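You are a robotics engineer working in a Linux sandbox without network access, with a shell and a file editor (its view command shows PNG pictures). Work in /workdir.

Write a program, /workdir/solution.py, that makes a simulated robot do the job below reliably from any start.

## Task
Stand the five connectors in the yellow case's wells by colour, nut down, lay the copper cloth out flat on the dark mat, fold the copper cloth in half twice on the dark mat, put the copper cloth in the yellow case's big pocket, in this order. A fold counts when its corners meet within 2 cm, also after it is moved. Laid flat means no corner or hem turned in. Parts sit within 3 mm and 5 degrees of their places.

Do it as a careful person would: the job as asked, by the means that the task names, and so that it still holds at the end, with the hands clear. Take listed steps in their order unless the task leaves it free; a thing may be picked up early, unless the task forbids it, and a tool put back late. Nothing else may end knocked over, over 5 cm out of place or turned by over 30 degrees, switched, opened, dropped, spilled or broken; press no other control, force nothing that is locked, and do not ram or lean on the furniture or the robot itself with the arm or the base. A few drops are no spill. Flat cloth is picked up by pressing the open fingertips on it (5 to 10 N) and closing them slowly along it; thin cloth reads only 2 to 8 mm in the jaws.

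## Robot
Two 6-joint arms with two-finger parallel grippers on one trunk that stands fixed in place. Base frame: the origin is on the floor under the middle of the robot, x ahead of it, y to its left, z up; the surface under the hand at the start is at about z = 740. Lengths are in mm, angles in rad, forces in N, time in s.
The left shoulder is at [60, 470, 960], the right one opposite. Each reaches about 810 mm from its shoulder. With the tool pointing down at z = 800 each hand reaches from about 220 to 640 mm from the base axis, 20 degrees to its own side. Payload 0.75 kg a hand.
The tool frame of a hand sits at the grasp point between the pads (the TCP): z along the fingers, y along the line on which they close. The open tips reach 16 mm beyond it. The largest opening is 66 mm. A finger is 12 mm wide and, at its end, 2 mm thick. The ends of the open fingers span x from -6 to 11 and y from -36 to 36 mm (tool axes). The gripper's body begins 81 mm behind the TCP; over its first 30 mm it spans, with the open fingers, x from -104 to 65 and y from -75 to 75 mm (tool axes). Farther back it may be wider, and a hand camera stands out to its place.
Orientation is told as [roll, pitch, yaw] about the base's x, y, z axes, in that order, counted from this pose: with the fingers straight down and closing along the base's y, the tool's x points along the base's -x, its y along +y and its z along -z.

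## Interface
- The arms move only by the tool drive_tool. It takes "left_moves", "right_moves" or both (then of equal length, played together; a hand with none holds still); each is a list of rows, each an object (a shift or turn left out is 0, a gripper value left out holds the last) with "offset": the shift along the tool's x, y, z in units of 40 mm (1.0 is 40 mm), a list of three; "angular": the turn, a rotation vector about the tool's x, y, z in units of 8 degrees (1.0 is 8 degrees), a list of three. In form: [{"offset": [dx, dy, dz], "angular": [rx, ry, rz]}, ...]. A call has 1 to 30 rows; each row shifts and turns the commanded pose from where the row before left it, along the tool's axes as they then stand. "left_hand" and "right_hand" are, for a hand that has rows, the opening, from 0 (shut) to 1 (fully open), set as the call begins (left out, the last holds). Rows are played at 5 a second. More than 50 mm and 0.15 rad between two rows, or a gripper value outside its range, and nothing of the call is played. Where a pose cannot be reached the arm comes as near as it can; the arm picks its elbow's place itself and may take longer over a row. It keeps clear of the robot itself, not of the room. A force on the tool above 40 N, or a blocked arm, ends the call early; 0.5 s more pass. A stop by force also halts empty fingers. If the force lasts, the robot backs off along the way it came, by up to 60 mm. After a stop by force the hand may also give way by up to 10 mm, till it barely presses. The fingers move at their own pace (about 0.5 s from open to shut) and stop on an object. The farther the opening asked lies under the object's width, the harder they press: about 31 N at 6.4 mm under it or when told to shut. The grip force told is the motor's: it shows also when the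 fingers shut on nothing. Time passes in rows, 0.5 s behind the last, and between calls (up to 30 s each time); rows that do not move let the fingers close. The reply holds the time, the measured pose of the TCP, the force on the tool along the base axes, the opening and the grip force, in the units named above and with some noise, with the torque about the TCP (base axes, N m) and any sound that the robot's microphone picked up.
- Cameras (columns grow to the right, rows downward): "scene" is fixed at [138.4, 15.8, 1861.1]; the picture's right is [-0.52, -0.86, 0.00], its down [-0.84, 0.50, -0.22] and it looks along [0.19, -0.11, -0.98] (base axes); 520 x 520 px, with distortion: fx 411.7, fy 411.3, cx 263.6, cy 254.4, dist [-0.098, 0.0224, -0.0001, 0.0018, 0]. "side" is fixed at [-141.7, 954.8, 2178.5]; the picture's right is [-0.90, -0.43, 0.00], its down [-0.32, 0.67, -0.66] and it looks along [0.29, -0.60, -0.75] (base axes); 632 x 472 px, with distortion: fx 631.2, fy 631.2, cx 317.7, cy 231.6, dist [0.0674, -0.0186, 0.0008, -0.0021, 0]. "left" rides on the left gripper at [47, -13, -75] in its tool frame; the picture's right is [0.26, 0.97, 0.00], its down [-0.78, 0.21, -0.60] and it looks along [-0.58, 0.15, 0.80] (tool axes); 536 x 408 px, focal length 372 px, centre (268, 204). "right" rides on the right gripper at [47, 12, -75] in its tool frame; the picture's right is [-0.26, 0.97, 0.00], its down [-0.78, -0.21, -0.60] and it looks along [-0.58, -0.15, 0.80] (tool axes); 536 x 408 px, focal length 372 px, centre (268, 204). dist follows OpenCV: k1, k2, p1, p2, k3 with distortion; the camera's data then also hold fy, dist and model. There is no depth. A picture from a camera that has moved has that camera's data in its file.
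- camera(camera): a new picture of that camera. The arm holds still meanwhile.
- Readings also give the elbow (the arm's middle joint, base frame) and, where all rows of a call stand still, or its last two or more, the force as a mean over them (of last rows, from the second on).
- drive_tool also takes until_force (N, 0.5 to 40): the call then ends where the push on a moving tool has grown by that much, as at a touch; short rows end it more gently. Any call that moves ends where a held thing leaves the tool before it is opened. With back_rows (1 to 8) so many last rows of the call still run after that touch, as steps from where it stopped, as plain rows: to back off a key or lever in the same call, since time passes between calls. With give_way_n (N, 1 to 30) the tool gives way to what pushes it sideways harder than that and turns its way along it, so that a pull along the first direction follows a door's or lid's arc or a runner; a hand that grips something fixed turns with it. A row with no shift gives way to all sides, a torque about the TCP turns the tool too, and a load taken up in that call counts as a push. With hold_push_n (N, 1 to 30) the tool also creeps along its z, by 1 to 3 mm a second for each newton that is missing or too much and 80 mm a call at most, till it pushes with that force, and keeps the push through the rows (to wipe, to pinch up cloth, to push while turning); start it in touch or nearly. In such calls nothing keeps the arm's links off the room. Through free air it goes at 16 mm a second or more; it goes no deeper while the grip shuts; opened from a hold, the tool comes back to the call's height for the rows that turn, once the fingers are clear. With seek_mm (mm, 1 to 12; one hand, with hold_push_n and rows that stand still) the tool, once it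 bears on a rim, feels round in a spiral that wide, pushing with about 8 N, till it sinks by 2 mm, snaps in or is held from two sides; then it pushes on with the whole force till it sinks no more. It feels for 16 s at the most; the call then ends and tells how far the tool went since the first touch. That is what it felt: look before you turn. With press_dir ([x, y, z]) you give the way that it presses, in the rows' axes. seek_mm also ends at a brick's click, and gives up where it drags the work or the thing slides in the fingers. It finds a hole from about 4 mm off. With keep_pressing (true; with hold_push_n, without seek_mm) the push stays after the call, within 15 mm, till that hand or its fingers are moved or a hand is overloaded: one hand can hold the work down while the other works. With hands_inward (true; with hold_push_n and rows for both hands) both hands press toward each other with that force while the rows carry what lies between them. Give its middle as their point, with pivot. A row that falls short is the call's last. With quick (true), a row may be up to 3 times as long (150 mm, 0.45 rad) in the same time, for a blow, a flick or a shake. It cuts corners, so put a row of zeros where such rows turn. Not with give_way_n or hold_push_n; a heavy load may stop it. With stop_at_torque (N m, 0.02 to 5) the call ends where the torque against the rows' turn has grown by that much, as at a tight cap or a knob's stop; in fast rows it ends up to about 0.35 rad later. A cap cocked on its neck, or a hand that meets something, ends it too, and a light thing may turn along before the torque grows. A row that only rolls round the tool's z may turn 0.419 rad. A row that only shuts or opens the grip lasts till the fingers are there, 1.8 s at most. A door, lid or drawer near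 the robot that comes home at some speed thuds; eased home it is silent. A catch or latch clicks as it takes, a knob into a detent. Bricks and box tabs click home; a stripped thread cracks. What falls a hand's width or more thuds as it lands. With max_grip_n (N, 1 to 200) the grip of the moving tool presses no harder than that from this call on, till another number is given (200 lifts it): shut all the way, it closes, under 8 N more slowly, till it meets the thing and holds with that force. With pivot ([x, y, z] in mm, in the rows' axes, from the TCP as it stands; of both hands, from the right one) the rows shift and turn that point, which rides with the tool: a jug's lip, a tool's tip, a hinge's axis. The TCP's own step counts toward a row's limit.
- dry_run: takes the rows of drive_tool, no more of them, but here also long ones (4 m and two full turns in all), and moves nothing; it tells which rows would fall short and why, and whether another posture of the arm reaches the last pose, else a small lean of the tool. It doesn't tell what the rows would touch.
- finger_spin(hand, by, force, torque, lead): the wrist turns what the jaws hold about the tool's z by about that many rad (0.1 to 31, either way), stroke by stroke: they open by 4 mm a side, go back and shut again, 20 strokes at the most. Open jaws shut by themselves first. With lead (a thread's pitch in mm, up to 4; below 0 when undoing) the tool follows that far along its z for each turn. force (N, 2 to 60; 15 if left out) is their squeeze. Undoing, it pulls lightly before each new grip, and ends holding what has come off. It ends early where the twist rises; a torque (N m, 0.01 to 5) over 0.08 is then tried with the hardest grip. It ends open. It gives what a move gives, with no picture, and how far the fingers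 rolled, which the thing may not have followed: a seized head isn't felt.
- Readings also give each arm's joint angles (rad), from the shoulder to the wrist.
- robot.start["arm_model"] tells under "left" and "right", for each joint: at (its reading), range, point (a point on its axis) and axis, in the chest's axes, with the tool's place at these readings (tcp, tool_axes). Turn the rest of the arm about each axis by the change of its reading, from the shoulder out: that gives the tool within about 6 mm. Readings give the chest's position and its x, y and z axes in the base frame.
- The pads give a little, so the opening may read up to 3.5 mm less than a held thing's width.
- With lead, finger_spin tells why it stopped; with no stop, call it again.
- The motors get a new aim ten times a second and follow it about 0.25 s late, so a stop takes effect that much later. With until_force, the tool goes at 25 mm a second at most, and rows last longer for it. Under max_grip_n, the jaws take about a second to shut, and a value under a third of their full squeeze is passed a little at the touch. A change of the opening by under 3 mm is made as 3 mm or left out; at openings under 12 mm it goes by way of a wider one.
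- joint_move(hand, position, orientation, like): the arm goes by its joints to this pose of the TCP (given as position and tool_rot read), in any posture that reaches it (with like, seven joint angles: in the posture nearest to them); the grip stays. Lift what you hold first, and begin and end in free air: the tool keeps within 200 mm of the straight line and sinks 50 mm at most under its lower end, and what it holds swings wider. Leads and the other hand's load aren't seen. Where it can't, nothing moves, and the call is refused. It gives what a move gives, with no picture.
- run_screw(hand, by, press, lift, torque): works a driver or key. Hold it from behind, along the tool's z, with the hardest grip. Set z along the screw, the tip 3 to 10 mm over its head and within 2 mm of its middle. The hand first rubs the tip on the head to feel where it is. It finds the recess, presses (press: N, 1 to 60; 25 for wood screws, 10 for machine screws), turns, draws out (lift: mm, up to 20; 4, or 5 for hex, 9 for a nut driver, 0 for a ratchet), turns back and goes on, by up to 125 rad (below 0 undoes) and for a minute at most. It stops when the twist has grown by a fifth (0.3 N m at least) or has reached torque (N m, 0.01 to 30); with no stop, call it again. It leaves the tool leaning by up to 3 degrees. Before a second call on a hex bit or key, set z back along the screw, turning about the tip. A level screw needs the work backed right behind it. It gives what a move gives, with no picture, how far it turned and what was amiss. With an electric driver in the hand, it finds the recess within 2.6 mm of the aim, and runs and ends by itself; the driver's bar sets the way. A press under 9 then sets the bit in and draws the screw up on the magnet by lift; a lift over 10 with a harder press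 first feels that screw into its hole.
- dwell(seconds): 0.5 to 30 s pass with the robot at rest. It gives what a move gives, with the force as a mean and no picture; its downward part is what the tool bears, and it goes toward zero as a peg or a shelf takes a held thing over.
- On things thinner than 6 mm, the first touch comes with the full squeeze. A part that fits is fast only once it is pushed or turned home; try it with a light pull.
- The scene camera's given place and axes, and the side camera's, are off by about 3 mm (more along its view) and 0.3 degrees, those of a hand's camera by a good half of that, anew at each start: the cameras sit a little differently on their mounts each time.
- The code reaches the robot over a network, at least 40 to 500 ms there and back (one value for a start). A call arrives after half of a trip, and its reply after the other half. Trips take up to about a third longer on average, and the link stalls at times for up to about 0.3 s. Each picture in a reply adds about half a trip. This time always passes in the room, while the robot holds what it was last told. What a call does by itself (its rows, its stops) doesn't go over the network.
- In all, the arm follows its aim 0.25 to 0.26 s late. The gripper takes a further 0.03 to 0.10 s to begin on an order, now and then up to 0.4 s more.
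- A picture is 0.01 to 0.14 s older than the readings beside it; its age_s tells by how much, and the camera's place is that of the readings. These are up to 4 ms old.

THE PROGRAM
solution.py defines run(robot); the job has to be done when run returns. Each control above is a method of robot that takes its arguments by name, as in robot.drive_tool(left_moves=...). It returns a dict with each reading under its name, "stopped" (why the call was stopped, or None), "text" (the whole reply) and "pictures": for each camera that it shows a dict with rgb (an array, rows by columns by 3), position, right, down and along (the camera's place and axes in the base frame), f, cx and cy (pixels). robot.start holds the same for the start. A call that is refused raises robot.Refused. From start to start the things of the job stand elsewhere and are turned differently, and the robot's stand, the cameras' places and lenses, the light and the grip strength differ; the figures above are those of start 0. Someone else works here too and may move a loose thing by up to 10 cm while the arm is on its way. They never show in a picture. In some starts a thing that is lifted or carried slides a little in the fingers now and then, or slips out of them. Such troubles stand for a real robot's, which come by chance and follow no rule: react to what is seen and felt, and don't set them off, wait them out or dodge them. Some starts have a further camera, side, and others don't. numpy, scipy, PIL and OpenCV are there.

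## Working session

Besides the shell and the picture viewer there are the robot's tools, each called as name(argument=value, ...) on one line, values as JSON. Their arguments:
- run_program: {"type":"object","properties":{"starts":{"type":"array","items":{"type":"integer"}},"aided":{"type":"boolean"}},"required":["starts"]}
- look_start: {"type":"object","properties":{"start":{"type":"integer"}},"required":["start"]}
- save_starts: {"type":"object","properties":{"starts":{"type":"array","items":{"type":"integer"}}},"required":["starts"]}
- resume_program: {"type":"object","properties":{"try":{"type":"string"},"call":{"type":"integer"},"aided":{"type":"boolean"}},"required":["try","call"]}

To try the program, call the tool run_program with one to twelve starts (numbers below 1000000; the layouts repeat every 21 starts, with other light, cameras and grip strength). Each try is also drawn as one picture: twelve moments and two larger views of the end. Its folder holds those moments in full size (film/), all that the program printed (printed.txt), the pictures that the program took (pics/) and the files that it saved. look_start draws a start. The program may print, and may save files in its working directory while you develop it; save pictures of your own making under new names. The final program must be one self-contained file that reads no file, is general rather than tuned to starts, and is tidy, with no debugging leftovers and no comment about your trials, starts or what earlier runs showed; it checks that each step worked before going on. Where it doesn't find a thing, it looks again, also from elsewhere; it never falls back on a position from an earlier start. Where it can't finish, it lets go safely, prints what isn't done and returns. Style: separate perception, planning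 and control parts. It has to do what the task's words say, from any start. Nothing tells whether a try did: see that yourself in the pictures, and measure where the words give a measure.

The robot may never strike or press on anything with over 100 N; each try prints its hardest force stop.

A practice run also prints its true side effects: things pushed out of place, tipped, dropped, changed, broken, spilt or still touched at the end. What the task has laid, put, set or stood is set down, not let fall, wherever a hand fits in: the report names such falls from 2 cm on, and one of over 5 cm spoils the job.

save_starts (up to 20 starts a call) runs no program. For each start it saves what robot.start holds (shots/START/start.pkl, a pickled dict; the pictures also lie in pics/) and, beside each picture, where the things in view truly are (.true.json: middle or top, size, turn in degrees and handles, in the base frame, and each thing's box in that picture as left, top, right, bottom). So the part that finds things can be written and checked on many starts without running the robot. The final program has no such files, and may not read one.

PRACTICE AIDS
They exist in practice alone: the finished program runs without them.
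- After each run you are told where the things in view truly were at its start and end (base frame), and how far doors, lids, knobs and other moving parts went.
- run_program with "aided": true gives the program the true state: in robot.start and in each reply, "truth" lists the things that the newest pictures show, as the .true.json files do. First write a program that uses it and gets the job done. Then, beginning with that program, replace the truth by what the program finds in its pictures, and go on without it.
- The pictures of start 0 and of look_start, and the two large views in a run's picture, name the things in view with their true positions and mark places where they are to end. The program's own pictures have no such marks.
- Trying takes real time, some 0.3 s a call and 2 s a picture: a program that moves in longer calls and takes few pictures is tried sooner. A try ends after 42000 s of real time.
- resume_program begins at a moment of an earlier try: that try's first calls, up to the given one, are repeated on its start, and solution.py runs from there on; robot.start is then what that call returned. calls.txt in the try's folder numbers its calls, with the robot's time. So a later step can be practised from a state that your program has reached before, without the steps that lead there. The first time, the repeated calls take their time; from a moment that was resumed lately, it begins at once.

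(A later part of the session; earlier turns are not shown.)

```bash
cd /workdir; cat src/35_cloth.py src/40_planning.py src/90_packing.py
```

```text
# ======================================================================================
# Perception: the cloth
# ======================================================================================

TABLE = Plan((150, -660), (740, 640), 1.5)
SEEN_WIDER = 5.0


class Tip:
    """A pointed place on the cloth's outline.

    flaw is how far it is from a square corner, rise how high it stands over the table.
    """

    def __init__(self, xy, outward, flaw=0.0, rise=0.0):
        self.xy, self.outward, self.flaw, self.rise = np.asarray(xy, float), unit(outward), flaw, rise

    def shifted(self, by):
        return Tip(self.xy + by, self.outward, self.flaw, self.rise)

    def inside(self, depth):
        return self.shifted(-depth * self.outward)

    def flat(self):
        """The tip as it would lie if it were not raised."""
        return Tip(self.xy + min(self.rise ** 2 / 40, self.rise) * self.outward, self.outward, self.flaw)


def copper_map(view, grid, z):
    """Where on a grid of points at that height the picture shows copper cloth."""
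    pixels = view.project(at_height(grid, z))
    chroma = view.sample(view.chroma, pixels)
    redness = chroma[..., 0] - 0.45 * chroma[..., 1]
    seen = view.shows(pixels, none_of(DARK, RED, YELLOW))
    slate = ndimage.maximum_filter(view.labels == SLATE, 7)
    mask = seen & (redness > np.where(view.pick(slate, pixels, False), 0.14, 0.17))
    return cv2.morphologyEx(mask.astype(np.uint8), cv2.MORPH_OPEN, np.ones((3, 3)))


class Shape:
    """The cloth's outline from above, as points STEP mm apart, anticlockwise."""

    STEP = 2.0

    def __init__(self, contour):
        if cv2.contourArea(contour.astype(np.float32), True) < 0:
            contour = contour[::-1]
        contour = ndimage.gaussian_filter1d(contour, 1.2, axis=0, mode="wrap")
        closed = np.vstack([contour, contour[:1]])
        run = np.r_[0, np.cumsum(norm(np.diff(closed, axis=0)))]
        stations = np.arange(0, run[-1], self.STEP)
        self.points = np.stack([np.interp(stations, run, closed[:, k]) for k in (0, 1)], 1)
        moments = cv2.moments(self.points.astype(np.float32))
        self.share = moments["m00"] / CLOTH_SIDE ** 2
        self.middle = np.array([moments["m10"], moments["m01"]]) / moments["m00"]

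    @staticmethod
    def seen_in(view):
        """The largest patch of cloth on the table, or None."""
        contours, _ = cv2.findContours(copper_map(view, TABLE.xy, MAT_Z + 2), cv2.RETR_EXTERNAL, cv2.CHAIN_APPROX_NONE)
        largest = max(contours, key=cv2.contourArea, default=None)
        if largest is None or cv2.contourArea(largest) * TABLE.cell ** 2 < 0.05 * CLOTH_SIDE ** 2:
            return None
        return Shape(TABLE.to_xy(largest[:, 0]))

    def stretch(self, index, first, last):
        """The points from first to last mm along the outline from a point."""
        steps = np.arange(round(first / self.STEP), round(last / self.STEP) + 1)
        return self.points[(index + steps) % len(self.points)]

    def tip_at(self, index, leg=40):
        legs = [self.stretch(index, -leg, -8)[::-1], self.stretch(index, 8, leg)]
        ways = [unit(part[-4:].mean(0) - part[:4].mean(0)) for part in legs]
        bends = [np.abs((part - part.mean(0)) @ left_of(along)).max() for part, along in zip(legs, ways)]
        angle = wrap(heading(ways[0]) - heading(ways[1]) - np.pi) + np.pi
        normals = left_of(np.array(ways))
        point = self.points[index]
        offsets = [(part.mean(0) - point) @ normal for part, normal in zip(legs, normals)]
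        blunt = norm(np.linalg.lstsq(normals, offsets, rcond=0.1)[0])
        flaw = sum(bends) + max(0.0, blunt - 3) + 20 * abs(angle - np.pi / 2)
        outward = unit(point - self.stretch(index, -24, 24).mean(0))
        return Tip(point + 2.5 * outward, outward, flaw)

    def tips(self):
        """All pointed places, the most like a corner first."""
        before, after = (np.roll(self.points, k, 0) for k in (8, -8))
        bulge = ((self.points - before) * -left_of(unit(after - before))).sum(1)
        peaks = (bulge == ndimage.maximum_filter1d(bulge, 15, mode="wrap")) & (bulge > 4)
        return sorted((self.tip_at(index) for index in np.flatnonzero(peaks)), key=lambda tip: tip.flaw)

    def farthest(self, direction):
        return self.tip_at(int((self.points @ direction).argmax()))

    def core(self):
        """The place that lies deepest inside it."""
        low, high = self.points.min(0), self.points.max(0)
        return min(Plan(low, high, 10.0).xy.reshape(-1, 2), key=self.beyond)

    def box(self):
        """The corners of the tightest rectangle round it, anticlockwise."""
        corners = cv2.boxPoints(cv2.minAreaRect(self.points.astype(np.float32))).astype(float)
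        return corners[np.argsort(heading((corners - corners.mean(0)).T))]

    def corners(self):
        """The tips toward the rectangle's corners."""
        box = self.box()
        return [self.farthest(unit(box[k] - box[k - 1]) + unit(box[k] - box[k - 3])) for k in range(4)]

    def frame(self):
        """Where the outer lines of its four sides meet, anticlockwise from the near right."""
        box = self.box()
        normals, offsets = [], []
        for a, b in zip(np.roll(box, 1, 0), box):
            along = unit(b - a)
            run, depth = (self.points - a) @ along, (self.points - a) @ left_of(along)
            near = (depth < 45) & (np.abs(run / norm(b - a) - 0.5) < 0.38)
            run, depth, line = run[near], depth[near], np.zeros(2)
            for slack in (20, 10, 5, 3, 3) * int(near.sum() > 10):
                miss = depth - np.polyval(line, run)
                line = np.polyfit(run, depth, 1, w=1 / np.hypot(1, np.maximum(miss, -0.3 * miss) * 2 / slack))
            normals.append(left_of(along) - line[0] * along)
            offsets.append(normals[-1] @ a + line[1])
        return np.array([np.linalg.solve([normals[k], normals[k - 3]], [offsets[k], offsets[k - 3]]) for k in range(4)])

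    def beyond(self, xy):
        """How far a point lies outside the outline (below 0: inside)."""
        return -cv2.pointPolygonTest(self.points.astype(np.float32), (float(xy[0]), float(xy[1])), True)

    def dents(self, least):
        """Places where the outline falls short of its frame by more than that, the deepest first."""
        corners = self.frame()
        border = np.vstack([np.linspace(a, b, 40, endpoint=False) for a, b in zip(corners, np.roll(corners, -1, 0))])
        depths = np.array([self.beyond(xy) for xy in border])
        dents = []
        for k in np.argsort(-depths):
            if depths[k] > least and all(norm(border[k] - dent.xy) > 65 for dent in dents):
                inner = self.points[norm(self.points - border[k]) < depths[k] + 2].mean(0)
                dents.append(Tip(inner, border[k] - inner, flaw=depths[k]))
        return dents


def side_middles(corners):
    """The middles of a frame's sides with their ways outward: right, far, left, near."""
    middles = (corners + np.roll(corners, -1, 0)) / 2
    return [Tip(middles[k], middles[k] - middles[k - 2]) for k in range(4)]


def side_lengths(corners):
    return norm(np.roll(corners, -1, 0) - corners)


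def tip_near(view, tip, z, slack):
    """The tip as a hand's camera shows it from close by; None if it isn't within slack."""
    plan = Plan(tip.xy - 25 - slack, tip.xy + 25 + slack, 0.75)
    offsets = plan.xy[copper_map(view, plan.xy, z + tip.rise) > 0] - tip.xy
    along, across = offsets @ tip.outward, offsets @ left_of(tip.outward)
    near = (np.abs(across) < max(16, 0.7 * slack)) & (along > -10 - slack)
    if near.sum() < 40:
        return None
    reach = along[near] - 0.15 * np.abs(across[near])
    offset = offsets[near][reach > reach.max() - 0.8].mean(0)
    return tip.shifted(offset) if norm(offset) < slack else None


def tip_in_space(inner, outer, tip, z, slack):
    """The tip with its rise, from a view from over the cloth and one from over the tip."""
    first, second = (tip_near(view, Tip(tip.xy, tip.outward, tip.flaw), z, slack) for view in (inner, outer))
    if first is None or second is None:
        return second
    slopes = [(seen.xy - view.eye[:2]) / (view.eye[2] - z) for seen, view in ((first, inner), (second, outer))]
    rise = np.clip((first.xy - second.xy) @ tip.outward / ((slopes[0] - slopes[1]) @ tip.outward), 0, 30)
    return Tip(second.xy - rise * slopes[1], tip.outward, tip.flaw, rise)


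def hem_near(view, spot, z, slack=25):
    """The spot moved onto the hem as a hand's camera shows it; None if no hem is within slack."""
    runs, across = np.arange(-slack, slack, 0.5), np.arange(-22, 22.1, 2)
    grid = spot.xy + runs[None, :, None] * spot.outward + across[:, None, None] * left_of(spot.outward)
    ends = [runs[line > 0].max() for line in copper_map(view, grid, z) if line.any()]
    if len(ends) < 8 or np.median(ends) > slack - 2:
        return None
    return spot.shifted(np.median(ends) * spot.outward)


# ======================================================================================
# Planning
# ======================================================================================

def finger_room(p, gap, posts):
    """The least distance from the fingers, which widen upward, to posts [x, y, top, radius]."""
    x, y, z = moved(np.linalg.inv(frame_of(p)), posts[:, :3]).T
    rise = np.maximum(TIP - z, 0)
    beside = np.maximum(np.abs(x) - 10 - 0.3 * rise, 0)
    behind = np.maximum(np.abs(y) - gap / 2 - 3 - 0.22 * rise, np.maximum(gap / 2 - np.abs(y), -5))
    room = np.where(beside > 0, np.hypot(beside, np.maximum(behind, 0)), behind) - posts[:, 3]
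    return np.min(room[z < TIP + 3], initial=100.0)


def roomiest(arm, poses, gap, posts, dislike):
    """Of the poses that the arm has, also higher up, the one that leaves the fingers most room; or None."""
    for p in sorted(poses, key=lambda p: dislike(p) - min(finger_room(p, gap, posts), 16)):
        if arm.takes(p) and arm.joints_for(raised(p, 90)) is not None:
            return p
    return None


def standing_grip(arm, connector, foot, gap, posts):
    """The pose that takes a standing connector from above. Near the robot's plate it leans inward."""
    bearing, z = arm.bearing(foot), foot[2] + connector.grip_height
    poses = []
    for yaw in bearing + np.arange(-100, 101, 5) * DEG:
        lean = min(0.0, most_lean_ahead(at_height(foot, z - TIP), yaw) - 0.03) / max(np.cos(yaw), 0.1)
        poses += [pose(foot, z, yaw, lean * way(yaw))] * int(lean > -0.35)
    return roomiest(arm, poses, gap, posts, lambda p: 2 * abs(p[3] - bearing) + 20 * norm(p[4:]))


def lying_grip(arm, connector, where, gap, posts, leans):
    """The pose that takes a lying connector across its body, leaning toward its nut by one of the leans."""
    middle, nutward = connector.middle(where), unit(-where[:2, 2])
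    bearing = arm.bearing(middle)
    poses = []
    for way_round, lean, roll, aside in itertools.product((1, -1), leans, (0, -0.2, 0.2), range(-6, 7, 2)):
        if way_round * lean > -0.5:
            yaw = bearing + wrap(heading(way_round * nutward) - bearing)
            z = middle[2] - connector.radius + 2.5 + FINGER_HALF * abs(np.sin(lean)) + gap / 2 * abs(roll)
            poses.append(by_tips(pose(middle[:2] + aside * left_of(nutward), z, yaw, lean * nutward + roll * left_of(nutward))))

    def dislike(p):
        off = moved(np.linalg.inv(frame_of(p)), middle)
        return abs(p[3] - bearing) + 0.3 * abs(off[1]) + 20 * abs(p[4:] @ left_of(nutward)) + 3 * abs(p[4:] @ nutward)

    return roomiest(arm, poses, gap, posts, dislike)


def holding_poses(arm, held, where, height=0.0):
    """Poses that bring a held thing into that frame, turned any way about the vertical through it at that height."""
    pivot = frame(np.eye(3), moved(where, height * UP))
    return [pose_of(pivot @ twist(np.r_[yaw * UP, 0, 0, 0]) @ np.linalg.inv(pivot) @ where @ np.linalg.inv(held),
                    arm.bearing(pivot[:2, 3])) for yaw in np.arange(0, 360, 5) * DEG]


def low_path(start, end, posts):
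    """A way for a connector's foot, round the posts if that lets it stay lower. Gives its turning point and height."""
    def height(via):
        points = np.vstack([np.linspace(start, via, 30), np.linspace(via, end, 30)])
        near = norm(posts[:, None, :2] - points).min(1) < posts[:, 3] + 28
        return max(CASE_RIM_Z, posts[near, 2].max(initial=0.0)) + 18

    vias = [(start + end) / 2] + [end + (-50, dy) for dy in (0, -30, 30)] + [end + (55, dy) for dy in (0, -60, 60)]
    via = min(vias, key=lambda via: height(via) + 0.03 * (norm(via - start) + norm(end - via)))
    return via, height(via)


def pinch_pose(arm, tip, z, depth, tilt=0.0):
    """Fingers that close on the tip's outward line, depth mm inside it, the outer one lower by tilt.

    Both fingertips have to bear, so the hand may only lean across that line, on which it then
    sets their lower edges. Where that is not enough to reach, the line is turned.
    """
    xy = tip.xy - depth * tip.outward
    bearing = arm.bearing(xy)
    swing = wrap(heading(tip.outward) + np.pi / 2 - bearing, np.pi)
    for share in np.arange(1, -0.01, -0.05):
        yaw = bearing + share * swing
        closing = left_of(way(yaw)) * np.sign(left_of(way(yaw)) @ tip.outward)
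        for lean in sorted(np.arange(-0.36, 0.76, 0.03), key=abs):
            edge = FINGER_HALF * np.clip(lean / 0.1, -1, 1)
            p = by_tips(pose(xy + edge * way(yaw), z + edge * np.sin(lean), yaw, lean * way(yaw) - tilt * closing))
            if arm.takes(p) and arm.joints_for(raised(p, 55)) is not None:
                return p
    return None


def ridge_pose(arm, spot, z):
    """Fingers that close across the spot's outward line, and so raise a ridge along it."""
    return pinch_pose(arm, Tip(spot.xy, left_of(spot.outward)), z, 0.0)


def pinch_cost(arm, tip):
    """How awkward the tip is for this arm, in rad of leaning and turning."""
    p = pinch_pose(arm, tip, MAT_Z, 11)
    if p is None:
        return np.inf
    return norm(p[4:]) + 2 * abs(way(p[3]) @ tip.outward)


def share_out(arms, tips):
    """Gives two tips to the hands. Returns how awkward that is, and which hand takes which."""
    spots = dict(zip(HANDS, sorted(tips, key=lambda tip: -tip.xy[1])))
    across = unit(spots["left"].xy - spots["right"].xy)[1]
    return sum(pinch_cost(arms[hand], spots[hand]) for hand in HANDS) + 1 - across, spots


def turns_over(spots, shape):
    """Whether cloth that is lifted by these tips and drawn toward the robot lands on its other face."""
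    return left_of(spots["left"].xy - spots["right"].xy) @ (shape.middle - spots["right"].xy) > 0


def best_edge(arms, pairs, shape):
    """Of pairs of neighbouring corners, the one to lay the cloth by. Turning it over undoes curls."""
    def cost(pair):
        awkward, spots = share_out(arms, pair)
        return 10 * awkward + pair[0].flaw + pair[1].flaw - 10 * turns_over(spots, shape)

    return share_out(arms, min(pairs, key=cost))[1]


def best_tip(arm, shape):
    """The tip of a heap that looks most like a free corner; None if the arm reaches none."""
    costs = {tip: tip.flaw + 8 * pinch_cost(arm, tip) + 0.1 * tip.xy.sum() for tip in shape.tips()[:6]}
    return min((tip for tip in costs if np.isfinite(costs[tip])), key=costs.get, default=None)


MOST_DENT = 13.0


def cloth_place(mat):
    """Where the middle of the flat cloth should be: on the mat, and in good reach of both hands."""
    return np.array([np.clip(446, mat[0] - 32, mat[0] + 25), np.clip(40, mat[1] - 30, mat[1] + 30)])


def strip_place(mat):
    """Where the middle of the first fold should be: on the mat, and with room for both hands side by side."""
    return np.array([469.0, np.clip(-20, mat[1] - 34, mat[1] + 34)])


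def is_square(shape):
    """Whether all of the cloth lies open, but for its corners."""
    return shape.share > 0.94 and side_lengths(shape.frame()).min() > CLOTH_SIDE - 16


def lies_ready(shape, mat):
    """Whether the open cloth lies on the mat, straight and in reach."""
    corners = shape.frame()
    askew = heading(corners[1] + corners[2] - corners[0] - corners[3])
    return (np.abs(unplaced(mat, corners)).max() < MAT_HALF + 2 and abs(askew) < 10 * DEG
            and norm(shape.middle - cloth_place(mat)) < 35 and corners[:, 0].min() > 262)


def measures(shape, length, width, slack):
    """Whether the cloth fills a rectangle with these sides along x and y, none more than slack off."""
    corners = shape.frame()
    filled = shape.share * CLOTH_SIDE ** 2 / cv2.contourArea(corners.astype(np.float32))
    return filled > 0.9 and np.abs(side_lengths(corners) - SEEN_WIDER - [length, width] * 2).max() < slack


def pocket_entry(case):
    """The middle of the pocket's wall on the mat's side, pointing into the pocket."""
    inward = way(case[2] - np.pi / 2)
    return Tip(placed(case, POCKET_MIDDLE) - CASE_HALF[1] * inward, inward)


def packet_place(case):
    """Where the near end of the second fold should lie: in reach, and nearly in line with the pocket."""
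    entry, y = pocket_entry(case).xy, -115.0
    return np.array([np.clip(entry[0] - 49 - 0.3 * (y - entry[1]), 352, 400), y])


def beyond_pocket(shape, case):
    """How far the cloth reaches beyond the pocket's floor."""
    return (np.abs(unplaced(case, shape.points) - POCKET_MIDDLE) - POCKET_HALF).max()


class Packing:
    """Looks at the cloth and takes the step that its state calls for, till it lies folded in the pocket."""

    MOST_STEPS = 24
    FOLD_SLACK = 13.0

    def __init__(self, job):
        self.job, self.spreading, self.folding = job, Spreading(job), Folding(job)
        self.history = []

    def last(self, *steps):
        return bool(self.history) and self.history[-1] in steps

    def twice(self, step):
        return self.history[-2:] == [step] * 2

    def next_step(self, shape):
        """What to do with cloth of that shape; None if it is packed."""
        spreading, folding, half = self.spreading, self.folding, CLOTH_SIDE / 2
        if self.last(folding.stow) and beyond_pocket(shape, self.job.case) < 6:
            return None
        if self.last(folding.quarter, folding.stow) and measures(shape, half, half, self.FOLD_SLACK + 5):
            return folding.stow
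        if self.last(folding.halve, folding.quarter) and measures(shape, half, CLOTH_SIDE, self.FOLD_SLACK):
            return folding.quarter
        if is_square(shape) and lies_ready(shape, self.job.mat):
            if self.last(spreading.iron, folding.halve) and not shape.dents(MOST_DENT):
                return folding.halve
            if not self.twice(spreading.iron):
                return spreading.iron
        if shape.share > 0.68:
            return spreading.lay_again
        stuck = self.twice(spreading.open_out) or self.last(folding.halve, folding.quarter, folding.stow)
        return spreading.fetch if stuck or not best_tip(self.job.rig.arms["left"], shape) else spreading.open_out

    def run(self):
        """Gives whether the folded cloth lies in the pocket."""
        for _ in range(self.MOST_STEPS):
            shape = self.spreading.shape()
            step = self.next_step(shape)
            if step is None:
                return True
            self.history.append(step)
            try:
                step(shape)
            except Setback:
                step.__self__.let_go()
        return False


def do_job(job):
    """Gives what is not done."""
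    job.survey()
    undone = [f"the {name} connector is not in its well" for name in Seating(job).run()]
    job.find_landmarks()
    if not Packing(job).run():
        undone.append("the cloth does not lie folded twice in the pocket")
    return undone


def run(robot):
    job = Job(robot)
    try:
        undone = do_job(job)
    except (Setback, robot.Refused) as trouble:
        undone = [f"the job was broken off: {trouble}"]
        job.rig.still(HANDS, 2, gaps=dict.fromkeys(HANDS, FULL_GAP))
    job.park(*HANDS)
    print("Not done: " + "; ".join(undone) if undone else "Done.")
```

```bash
cd /workdir; cat src/10_geometry.py src/50_control.py src/60_survey.py
```

```text
"""Packs a range test kit: five connectors into their wells, then the copper cloth,
spread out and folded twice on the mat, into the big pocket.

Parts: geometry, perception, planning, control, and the job that ties them together.
Lengths are in mm, angles in rad. A pose is [x, y, z, yaw, lean_x, lean_y]: the place of
the TCP, the heading of the hand, and the way and angle by which the fingers lean.
"""
import itertools

import cv2
import numpy as np
from scipy import ndimage
from scipy.optimize import least_squares
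from scipy.spatial.transform import Rotation

# ======================================================================================
# Geometry
# ======================================================================================

HANDS = ("left", "right")
UP = np.array([0.0, 0.0, 1.0])
FINGERS_DOWN = np.diag([-1.0, 1.0, -1.0])
TIP = 16.0
FINGER_HALF = 6.0
FULL_GAP = 66.0
DEG = np.pi / 180

TABLE_Z = 740.0
MAT_Z = 742.0
MAT_HALF = 205.0
CASE_HALF = np.array([145.0, 113.0])
CASE_RIM_Z = 774.0
POCKET_MIDDLE = np.array([30.5, 0.0])
POCKET_HALF = np.array([111.5, 110.0])
POCKET_Z = 744.0
RING_Z = 772.7
RING_OUTER = 17.5
RING_INNER = 12.3
WELL_FLOOR_Z = 750.0
CLOTH_SIDE = 320.0
WELLS = {"green": (-113.1, -87.05), "white": (-113.1, -43.95), "blue": (-113.1, 3.1),
         "orange": (-113.1, 44.15), "red": (-113.1, 85.15)}
SQUARE = np.array([[-1.0, -1.0], [1.0, -1.0], [1.0, 1.0], [-1.0, 1.0]])


def norm(v):
    return np.linalg.norm(v, axis=-1)


def unit(v):
    v = np.asarray(v, float)
    return v / np.maximum(norm(v), 1e-9)[..., None]


def wrap(angle, period=2 * np.pi):
    return (angle + period / 2) % period - period / 2


def heading(v):
    return np.arctan2(v[1], v[0])


def way(angle):
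    return np.array([np.cos(angle), np.sin(angle)])


def left_of(v):
    return np.stack([-v[..., 1], v[..., 0]], -1)


def turned(v, angle):
    return np.cos(angle) * v + np.sin(angle) * left_of(v)


def at_height(xy, z):
    xy = np.asarray(xy, float)[..., :2]
    return np.concatenate([xy, np.broadcast_to(z, xy.shape[:-1])[..., None]], -1)


def placed(place, points):
    """Points of a thing that stands at place = [x, y, yaw], in the base frame."""
    c, s = way(place[2])
    out = np.array(points, float)
    out[..., :2] = out[..., :2] @ np.array([[c, s], [-s, c]]) + place[:2]
    return out


def unplaced(place, points):
    c, s = way(place[2])
    return (np.asarray(points, float)[..., :2] - place[:2]) @ np.array([[c, -s], [s, c]])


def turn(rotvec):
    return cv2.Rodrigues(np.asarray(rotvec, float))[0]


def rotvec_of(matrix):
    return Rotation.from_matrix(matrix).as_rotvec()


def frame(rotation, origin):
    out = np.eye(4)
    out[:3, :3], out[:3, 3] = rotation, origin
    return out


def twist(x):
    return frame(turn(x[:3]), x[3:6])


def twist_of(transform):
    return np.r_[rotvec_of(transform[:3, :3]), transform[:3, 3]]


def moved(transform, points):
    return np.asarray(points, float) @ transform[:3, :3].T + transform[:3, 3]


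def pose(xy, z, yaw=0.0, lean=(0.0, 0.0)):
    return np.array([xy[0], xy[1], z, yaw, lean[0], lean[1]], float)


def raised(p, dz):
    return p + np.array([0, 0, dz, 0, 0, 0])


def frame_of(p):
    return frame(turn([p[5], -p[4], 0.0]) @ turn(p[3] * UP) @ FINGERS_DOWN, p[:3])


def pose_of(transform, near_yaw):
    fingers = transform[:3, 2]
    lean = unit(fingers[:2]) * np.arccos(np.clip(-fingers[2], -1, 1))
    upright = turn([-lean[1], lean[0], 0.0]) @ transform[:3, :3]
    yaw = near_yaw + wrap(heading(-upright[:2, 0]) - near_yaw)
    return pose(transform[:2, 3], transform[2, 3], yaw, lean)


def backed(p, distance):
    """The pose drawn back along its fingers."""
    return np.r_[p[:3] - distance * frame_of(p)[:3, 2], p[3:]]


def withdrawn(p, distance):
    """The pose drawn back along its pads, as steeply as they allow."""
    closing = frame_of(p)[:3, 1]
    return np.r_[p[:3] + distance * unit(UP - closing[2] * closing), p[3:]]


def by_tips(p):
    """The pose that puts the fingertips, not the TCP, at the place of p."""
    return backed(p, TIP)


def support_z(xy, mat, case):
    """The height of what a small thing would rest on there."""
    on_case = unplaced(case, xy)
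    if (np.abs(on_case - POCKET_MIDDLE) < POCKET_HALF).all():
        return POCKET_Z
    if (np.abs(on_case) < CASE_HALF).all():
        return RING_Z
    return MAT_Z if (np.abs(unplaced(mat, xy)) < MAT_HALF).all() else TABLE_Z


def most_lean_ahead(tips, yaw):
    """How far the fingers may lean along x there before the gripper nears the robot's plate."""
    return (tips[0] - 244 - 13 * abs(np.sin(yaw)) + 0.6 * max(0.0, tips[2] - 765)) / 103


class Setback(Exception):
    """A step did not work out; the job looks again and decides how to go on."""


class Arm:
    """Kinematics of one arm, and the errors by which it differs from its readings.

    errors: six joint offsets, a shift of the shoulder, a twist of the camera on its mount.
    """

    JOINTS = [0, 1, 3, 4, 5, 6]
    ERROR_SPREAD = np.array([0.03, 0.02, 0.02, 0.06, 0.04, 0.06, 8, 8, 6,
                             0.004, 0.004, 0.004, 2, 2, 2])

    def __init__(self, model, chest):
        def pick(key):
            return np.array(model[key], float)[self.JOINTS]

        self.zero, self.limits = pick("at"), pick("range")
        self.axes, self.points = unit(pick("axis")), pick("point") + chest
        axes = Rotation.from_matrix(np.array(model["tool_axes"]).T).as_matrix()
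        self.tool = frame(axes, np.array(model["tcp"]) + chest)
        self.shoulder = self.points[1]
        self.hand_length = norm(self.points[4] - self.tool[:3, 3])
        self.span = norm(self.points[2] - self.points[1]) + norm(self.points[4] - self.points[2])
        self.roll_sign = np.sign(self.axes[5] @ self.tool[:3, 2])
        self.errors = np.zeros(15)

    def chain(self, q):
        """Tool frame at the joint angles q, and the joints' axes and points there."""
        rotation, shift = np.eye(3), np.zeros(3)
        axes, points = np.empty((6, 3)), np.empty((6, 3))
        for j in range(6):
            axes[j], points[j] = rotation @ self.axes[j], rotation @ self.points[j] + shift
            rotation = rotation @ turn(self.axes[j] * (q[j] - self.zero[j]))
            shift = points[j] - rotation @ self.points[j]
        return frame(rotation, shift) @ self.tool, axes, points

    def correction(self, q, errors=None):
        """Takes a frame on the hand from where it is read to where it truly is."""
        errors = self.errors if errors is None else errors
        out = self.chain(q + errors[:6])[0] @ np.linalg.inv(self.chain(q)[0])
        out[:3, 3] += errors[6:9]
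        return out

    def true_camera(self, q, read_frame, errors=None):
        errors = self.errors if errors is None else errors
        return self.correction(q, errors) @ read_frame @ twist(errors[9:])

    def bearing(self, xy):
        return heading(np.asarray(xy)[:2] - self.shoulder[:2])

    def joints_for(self, p, margin=0.06):
        """Joint readings at which the tool truly has the pose p; None if out of reach."""
        goal = frame_of(p)
        goal[:3, 3] -= self.errors[6:9]
        wrist = goal[:3, 3] - self.hand_length * goal[:3, 2]
        if norm(wrist - self.shoulder) > self.span - 40 * margin - 1:
            return None
        bearing = self.bearing(wrist)
        q = np.array([bearing * self.axes[0, 2], 0.1, 1.7, 0.0, 1.2,
                      wrap(bearing - p[3]) * self.roll_sign])
        for _ in range(40):
            now, axes, points = self.chain(q)
            miss = np.r_[(goal[:3, 3] - now[:3, 3]) / 300, rotvec_of(goal[:3, :3] @ now[:3, :3].T)]
            if norm(miss) < 2e-4:
                q = q - self.errors[:6]
                inside = (q > self.limits[:, 0] + margin) & (q < self.limits[:, 1] - margin)
                return q if inside.all() and q[4] > 0.12 else None
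            jacobian = np.vstack([np.cross(axes, now[:3, 3] - points).T / 300, axes.T])
            step = np.linalg.solve(jacobian.T @ jacobian + 1e-5 * np.eye(6), jacobian.T @ miss)
            q = q + step * min(1.0, 0.5 / np.abs(step).max())
        return None

    def slack(self, p):
        """How much farther the arm could stretch in that pose."""
        return self.span - norm(moved(frame_of(p), -self.hand_length * UP) - self.errors[6:9] - self.shoulder)

    def takes(self, p):
        """Whether the arm has the pose with room to spare, off the robot's own plate and with the wrist bent."""
        tips = moved(frame_of(p), TIP * UP)
        if self.slack(p) < 14 or p[4] > most_lean_ahead(tips, p[3]) + 1e-6:
            return False
        q = self.joints_for(p)
        return q is not None and q[4] > 0.22 and abs(q[3]) < 1.5

    def reaching(self, xy, z, yaw, lean=(0.0, 0.0)):
        """A pose with the fingertips there, as near to that yaw and lean as the arm allows."""
        bearing = self.bearing(xy)
        for turn_share, lean_share in itertools.product((1.0, 0.8, 0.5, 0.0), np.linspace(1, 0, 13)):
            facing = bearing + turn_share * (yaw - bearing)
            for more in np.arange(0, 1.35, 0.03):
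                leaning = lean_share * np.asarray(lean) + more * way(bearing)
                leaning[0] = min(leaning[0], most_lean_ahead(at_height(xy, z), facing))
                p = by_tips(pose(xy, z, facing, leaning))
                if self.takes(p):
                    return p
                if self.slack(p) > 60:
                    break
        raise Setback("a place is out of reach")


# ======================================================================================
# Control: the robot's calls, in true poses
# ======================================================================================

OUT_OF_REACH = "out of reach"


class Rig:
    """Moves the hands and takes pictures, with the arms' errors taken out."""

    MAX_ROWS = 30

    def __init__(self, robot):
        self.robot = robot
        self.readings = {key: value for key, value in robot.start.items() if key != "pictures"}
        chest = np.array(self.readings["chest position"])
        self.arms = {hand: Arm(self.readings["arm_model"][hand], chest) for hand in HANDS}
        self.aims = {hand: self.read_frame(hand) for hand in HANDS}
        self.fixed_cameras = [camera for camera in ("scene", "side") if camera in robot.start.get("pictures", {})]
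        self.tones = {}
        self.scene_twist = np.zeros(6)

    def call(self, control, **arguments):
        reply = getattr(self.robot, control)(**arguments)
        self.readings.update({key: value for key, value in reply.items() if key != "pictures"})
        return reply

    def joints(self, hand):
        return np.array(self.readings[hand + "_joint angles"])[Arm.JOINTS]

    def read_frame(self, hand):
        rotation = Rotation.from_euler("xyz", self.readings[hand + "_tool_rot"]).as_matrix()
        return frame(rotation @ FINGERS_DOWN, self.readings[hand + "_position"])

    def tool(self, hand):
        return self.arms[hand].correction(self.joints(hand)) @ self.read_frame(hand)

    def pose(self, hand):
        tool = self.tool(hand)
        return pose_of(tool, self.arms[hand].bearing(tool[:3, 3]) - self.joints(hand)[5] * self.arms[hand].roll_sign)

    def lag(self, hand):
        """The twist from where the hand was told to be to where it is."""
        return twist_of(np.linalg.inv(self.aims[hand]) @ self.read_frame(hand))

    def gap(self, hand):
        return self.readings[hand + "_finger_gap"]

    def look(self, camera):
        view = View(self.call("camera", camera=camera)["pictures"][camera], self.tones.get(camera))
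        if camera in HANDS:
            view.joints, view.tool, view.gap = self.joints(camera), self.tool(camera), self.gap(camera)
            view.frame = self.arms[camera].true_camera(view.joints, view.read_frame)
        elif camera == "scene":
            view.frame = view.read_frame @ twist(self.scene_twist)
        return view

    def rows(self, hand, poses, start, longest=1.0):
        """Rows that lead from the read frame start through the true poses."""
        arm, q, rows = self.arms[hand], self.joints(hand), []
        for p in poses:
            solved = arm.joints_for(p, 0.0)
            q = q if solved is None else solved
            goal = np.linalg.inv(arm.correction(q)) @ frame_of(p)
            step = np.linalg.inv(start) @ goal
            shift, rotvec = step[:3, 3], rotvec_of(step[:3, :3])
            shift = shift * min(1.0, longest * 49 / max(norm(shift), 1e-9))
            rotvec = rotvec * min(1.0, longest * 0.148 / max(norm(rotvec), 1e-9))
            rows.append(np.r_[rotvec, shift])
            start = start @ twist(rows[-1])
        return rows

    @staticmethod
    def moves(rows):
        return {hand + "_moves": [{"offset": (s[3:] / 40).tolist(), "angular": (s[:3] / (8 * DEG)).tolist()}
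                                  for s in steps] for hand, steps in rows.items()}

    def drive(self, rows, gaps=None, **options):
        """Plays rows (hand: list of twists in the tool's axes). Gives why it stopped, or None."""
        count = len(next(iter(rows.values())))
        for first in range(0, count, self.MAX_ROWS):
            part = {hand: steps[first:first + self.MAX_ROWS] for hand, steps in rows.items()}
            arguments = self.moves(part)
            if first == 0:
                arguments.update({hand + "_hand": float(gap / FULL_GAP) for hand, gap in (gaps or {}).items()})
            reply = self.call("drive_tool", **arguments, **options)
            stopped = reply["stopped"] or (OUT_OF_REACH if OUT_OF_REACH in reply["text"] else None)
            for hand, steps in part.items():
                for step in steps:
                    self.aims[hand] = self.aims[hand] @ twist(step)
                if stopped or norm(self.lag(hand)[3:]) > 45:
                    self.aims[hand] = self.read_frame(hand)
                elif "hold_push_n" in options:
                    self.aims[hand] = self.aims[hand] @ frame(np.eye(3), self.lag(hand)[5] * UP)
            if stopped:
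                return stopped
        return None

    def glide(self, paths, pace=35.0, gaps=None, rest=0, heed=0.2, **options):
        """Leads the hands through their poses (hand: list of poses), pace mm a row.

        heed: the share of the joints' present lag that the way makes up for.
        """
        paths = {hand: [self.pose(hand), *path] for hand, path in paths.items()}
        legs = {hand: list(zip(path, path[1:])) for hand, path in paths.items()}
        poses = {hand: [] for hand in paths}
        for leg in zip(*legs.values()):
            count = max(max(norm(b[:3] - a[:3]) / pace, norm(b[3:] - a[3:]) / min(0.125, pace / 150))
                        for a, b in leg)
            count = max(1, int(np.ceil(count - 0.2)))
            for hand, (a, b) in zip(paths, leg):
                poses[hand] += [a + (b - a) * (k + 1) / count for k in range(count)]
        for hand in paths:
            self.aims[hand] = self.aims[hand] @ twist(heed * self.lag(hand))
        rows = {hand: self.rows(hand, poses[hand], self.aims[hand]) + [np.zeros(6)] * rest
                for hand in paths}
        return self.drive(rows, gaps, **options)

    def settle(self, goals, **options):
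        """A short step to the goals (hand: pose) that makes up for the joints' present lag."""
        if self.glide({hand: [goal] for hand, goal in goals.items()}, pace=5, heed=0.75, **options):
            raise Setback("the way is blocked")

    def descend(self, goals, heights, offset=raised, **options):
        """Comes down on the goals step by step. The joints keep turning one way, so their lag is steady."""
        for height in heights:
            self.settle({hand: offset(goal, height) for hand, goal in goals.items()}, **options)

    def slide(self, hand, start, finish, push):
        """Moves the pressing hand as from one pose to the other."""
        poses = np.linspace(start, finish, int(norm(finish[:2] - start[:2]) / 10) + 2)
        frames = [frame_of(p) for p in poses]
        rows = [twist_of(np.linalg.inv(a) @ b) for a, b in zip(frames, frames[1:])]
        self.drive({hand: rows}, hold_push_n=push)

    def still(self, hands, count, gaps=None, **options):
        return self.drive({hand: [np.zeros(6)] * count for hand in hands}, gaps, **options)


# ======================================================================================
# The job
# ======================================================================================

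PARK = {"left": pose((170, 690), 1020, 0.6), "right": pose((170, -690), 1020, -0.6)}
OUTLOOK = {"left": pose((260, 220), 1120, -0.4), "right": pose((260, -300), 1120, 0.2)}

# Places from which the hands look at the landmarks: offset, height, yaw, lean (degrees).
SURVEY_VIEWS = {
    "right": [("case", (-170, 0), 1030, 0, (0, 0)), ("case", (-120, 0), 880, 0, (0, 0)),
              ("case", (-100, 60), 900, -55, (0, 0)), ("case", (-60, -20), 960, 10, (-22, 0)),
              ("case", (-110, -70), 900, 65, (0, 0)), ("mat", (-130, -200), 1000, 45, (0, 0)),
              ("mat", (-110, -60), 900, 130, (10, 15)), ("mat", (-60, -70), 940, 55, (12, 16)),
              ("mat", (60, -120), 890, -40, (20, 15))],
    "left": [("mat", (-160, 140), 1030, -40, (0, 0)), ("mat", (-100, 200), 900, 0, (0, 0)),
             ("mat", (60, 170), 870, 5, (22, -12)), ("mat", (-60, 50), 950, -80, (10, -20)),
             ("mat", (-120, -30), 890, -90, (12, -30)), ("mat", (-110, 130), 890, -140, (0, 0)),
             ("mat", (-130, 150), 880, 100, (0, 0))],
}


class Job:
    """What all steps share: the robot, and where the mat and the case are."""

    def __init__(self, robot):
        self.rig = Rig(robot)
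        self.mat = self.case = None
        self.touch = np.array([2.0, 2.0])

    def park(self, *hands):
        """Takes the hands up and out of the fixed cameras' way."""
        rig = self.rig
        paths = {}
        for hand in hands:
            now = rig.pose(hand)
            if norm(now[:3] - PARK[hand][:3]) > 40:
                clear = now if now[2] > 900 else rig.arms[hand].reaching(now[:2], 890, now[3], now[4:])
                paths[hand] = [clear, PARK[hand]]
        if paths:
            rig.glide(paths, pace=45)

    def overviews(self, free=HANDS):
        """Pictures of the bench from one place after another, with the free hands out of the way."""
        self.park(*free)
        for camera in self.rig.fixed_cameras:
            yield self.rig.look(camera)
        for hand in free:
            self.rig.glide({hand: [OUTLOOK[hand]]}, pace=45, rest=1)
            view = self.rig.look(hand)
            self.park(hand)
            yield view

    def first_seen(self, find, what, free=HANDS):
        for view in self.overviews(free):
            found = find(view)
            if found is not None:
                return found
        raise Setback(f"the {what} is not to be seen")

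    def find_landmarks(self):
        """Finds the mat and the case again, in case they have been moved."""
        scene = next(self.overviews())
        for name, place in (("mat", find_mat(scene)), ("case", find_case(scene))):
            if place is not None and norm(place[:2] - getattr(self, name)[:2]) > 4:
                setattr(self, name, place)

    def learn_tone(self, camera, view):
        """Takes a camera's colour cast from its first good view of the mat."""
        tone = None if camera in self.rig.tones else view.tone_on(self.mat)
        if tone:
            self.rig.tones[camera] = tone
            view.set_tone(tone)

    def survey(self):
        """Finds the mat and the case, and measures each arm's errors against them."""
        rig = self.rig
        self.mat = self.first_seen(find_mat, "mat")
        scene = rig.look("scene")
        self.learn_tone("scene", scene)
        self.case = self.first_seen(find_case, "case")
        survey = Survey(rig.arms, self.mat, self.case)
        survey.add("scene", scene, 0.9 * DEG)
        for hand in HANDS:
            doubt = 9 * DEG
            for landmark, offset, z, yaw, lean in SURVEY_VIEWS[hand]:
                goal = pose(getattr(survey, landmark)[:2] + offset, z, yaw * DEG, np.array(lean) * DEG)
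                if rig.arms[hand].joints_for(goal) is None:
                    continue
                rig.glide({hand: [goal]}, pace=45, rest=1)
                view = rig.look(hand)
                self.learn_tone(hand, view)
                if survey.add(hand, view, doubt):
                    survey.solve()
                    doubt = 2.7 * DEG
            self.park(hand)
        self.mat, self.case, rig.scene_twist = survey.mat, survey.case, survey.scene_twist
```

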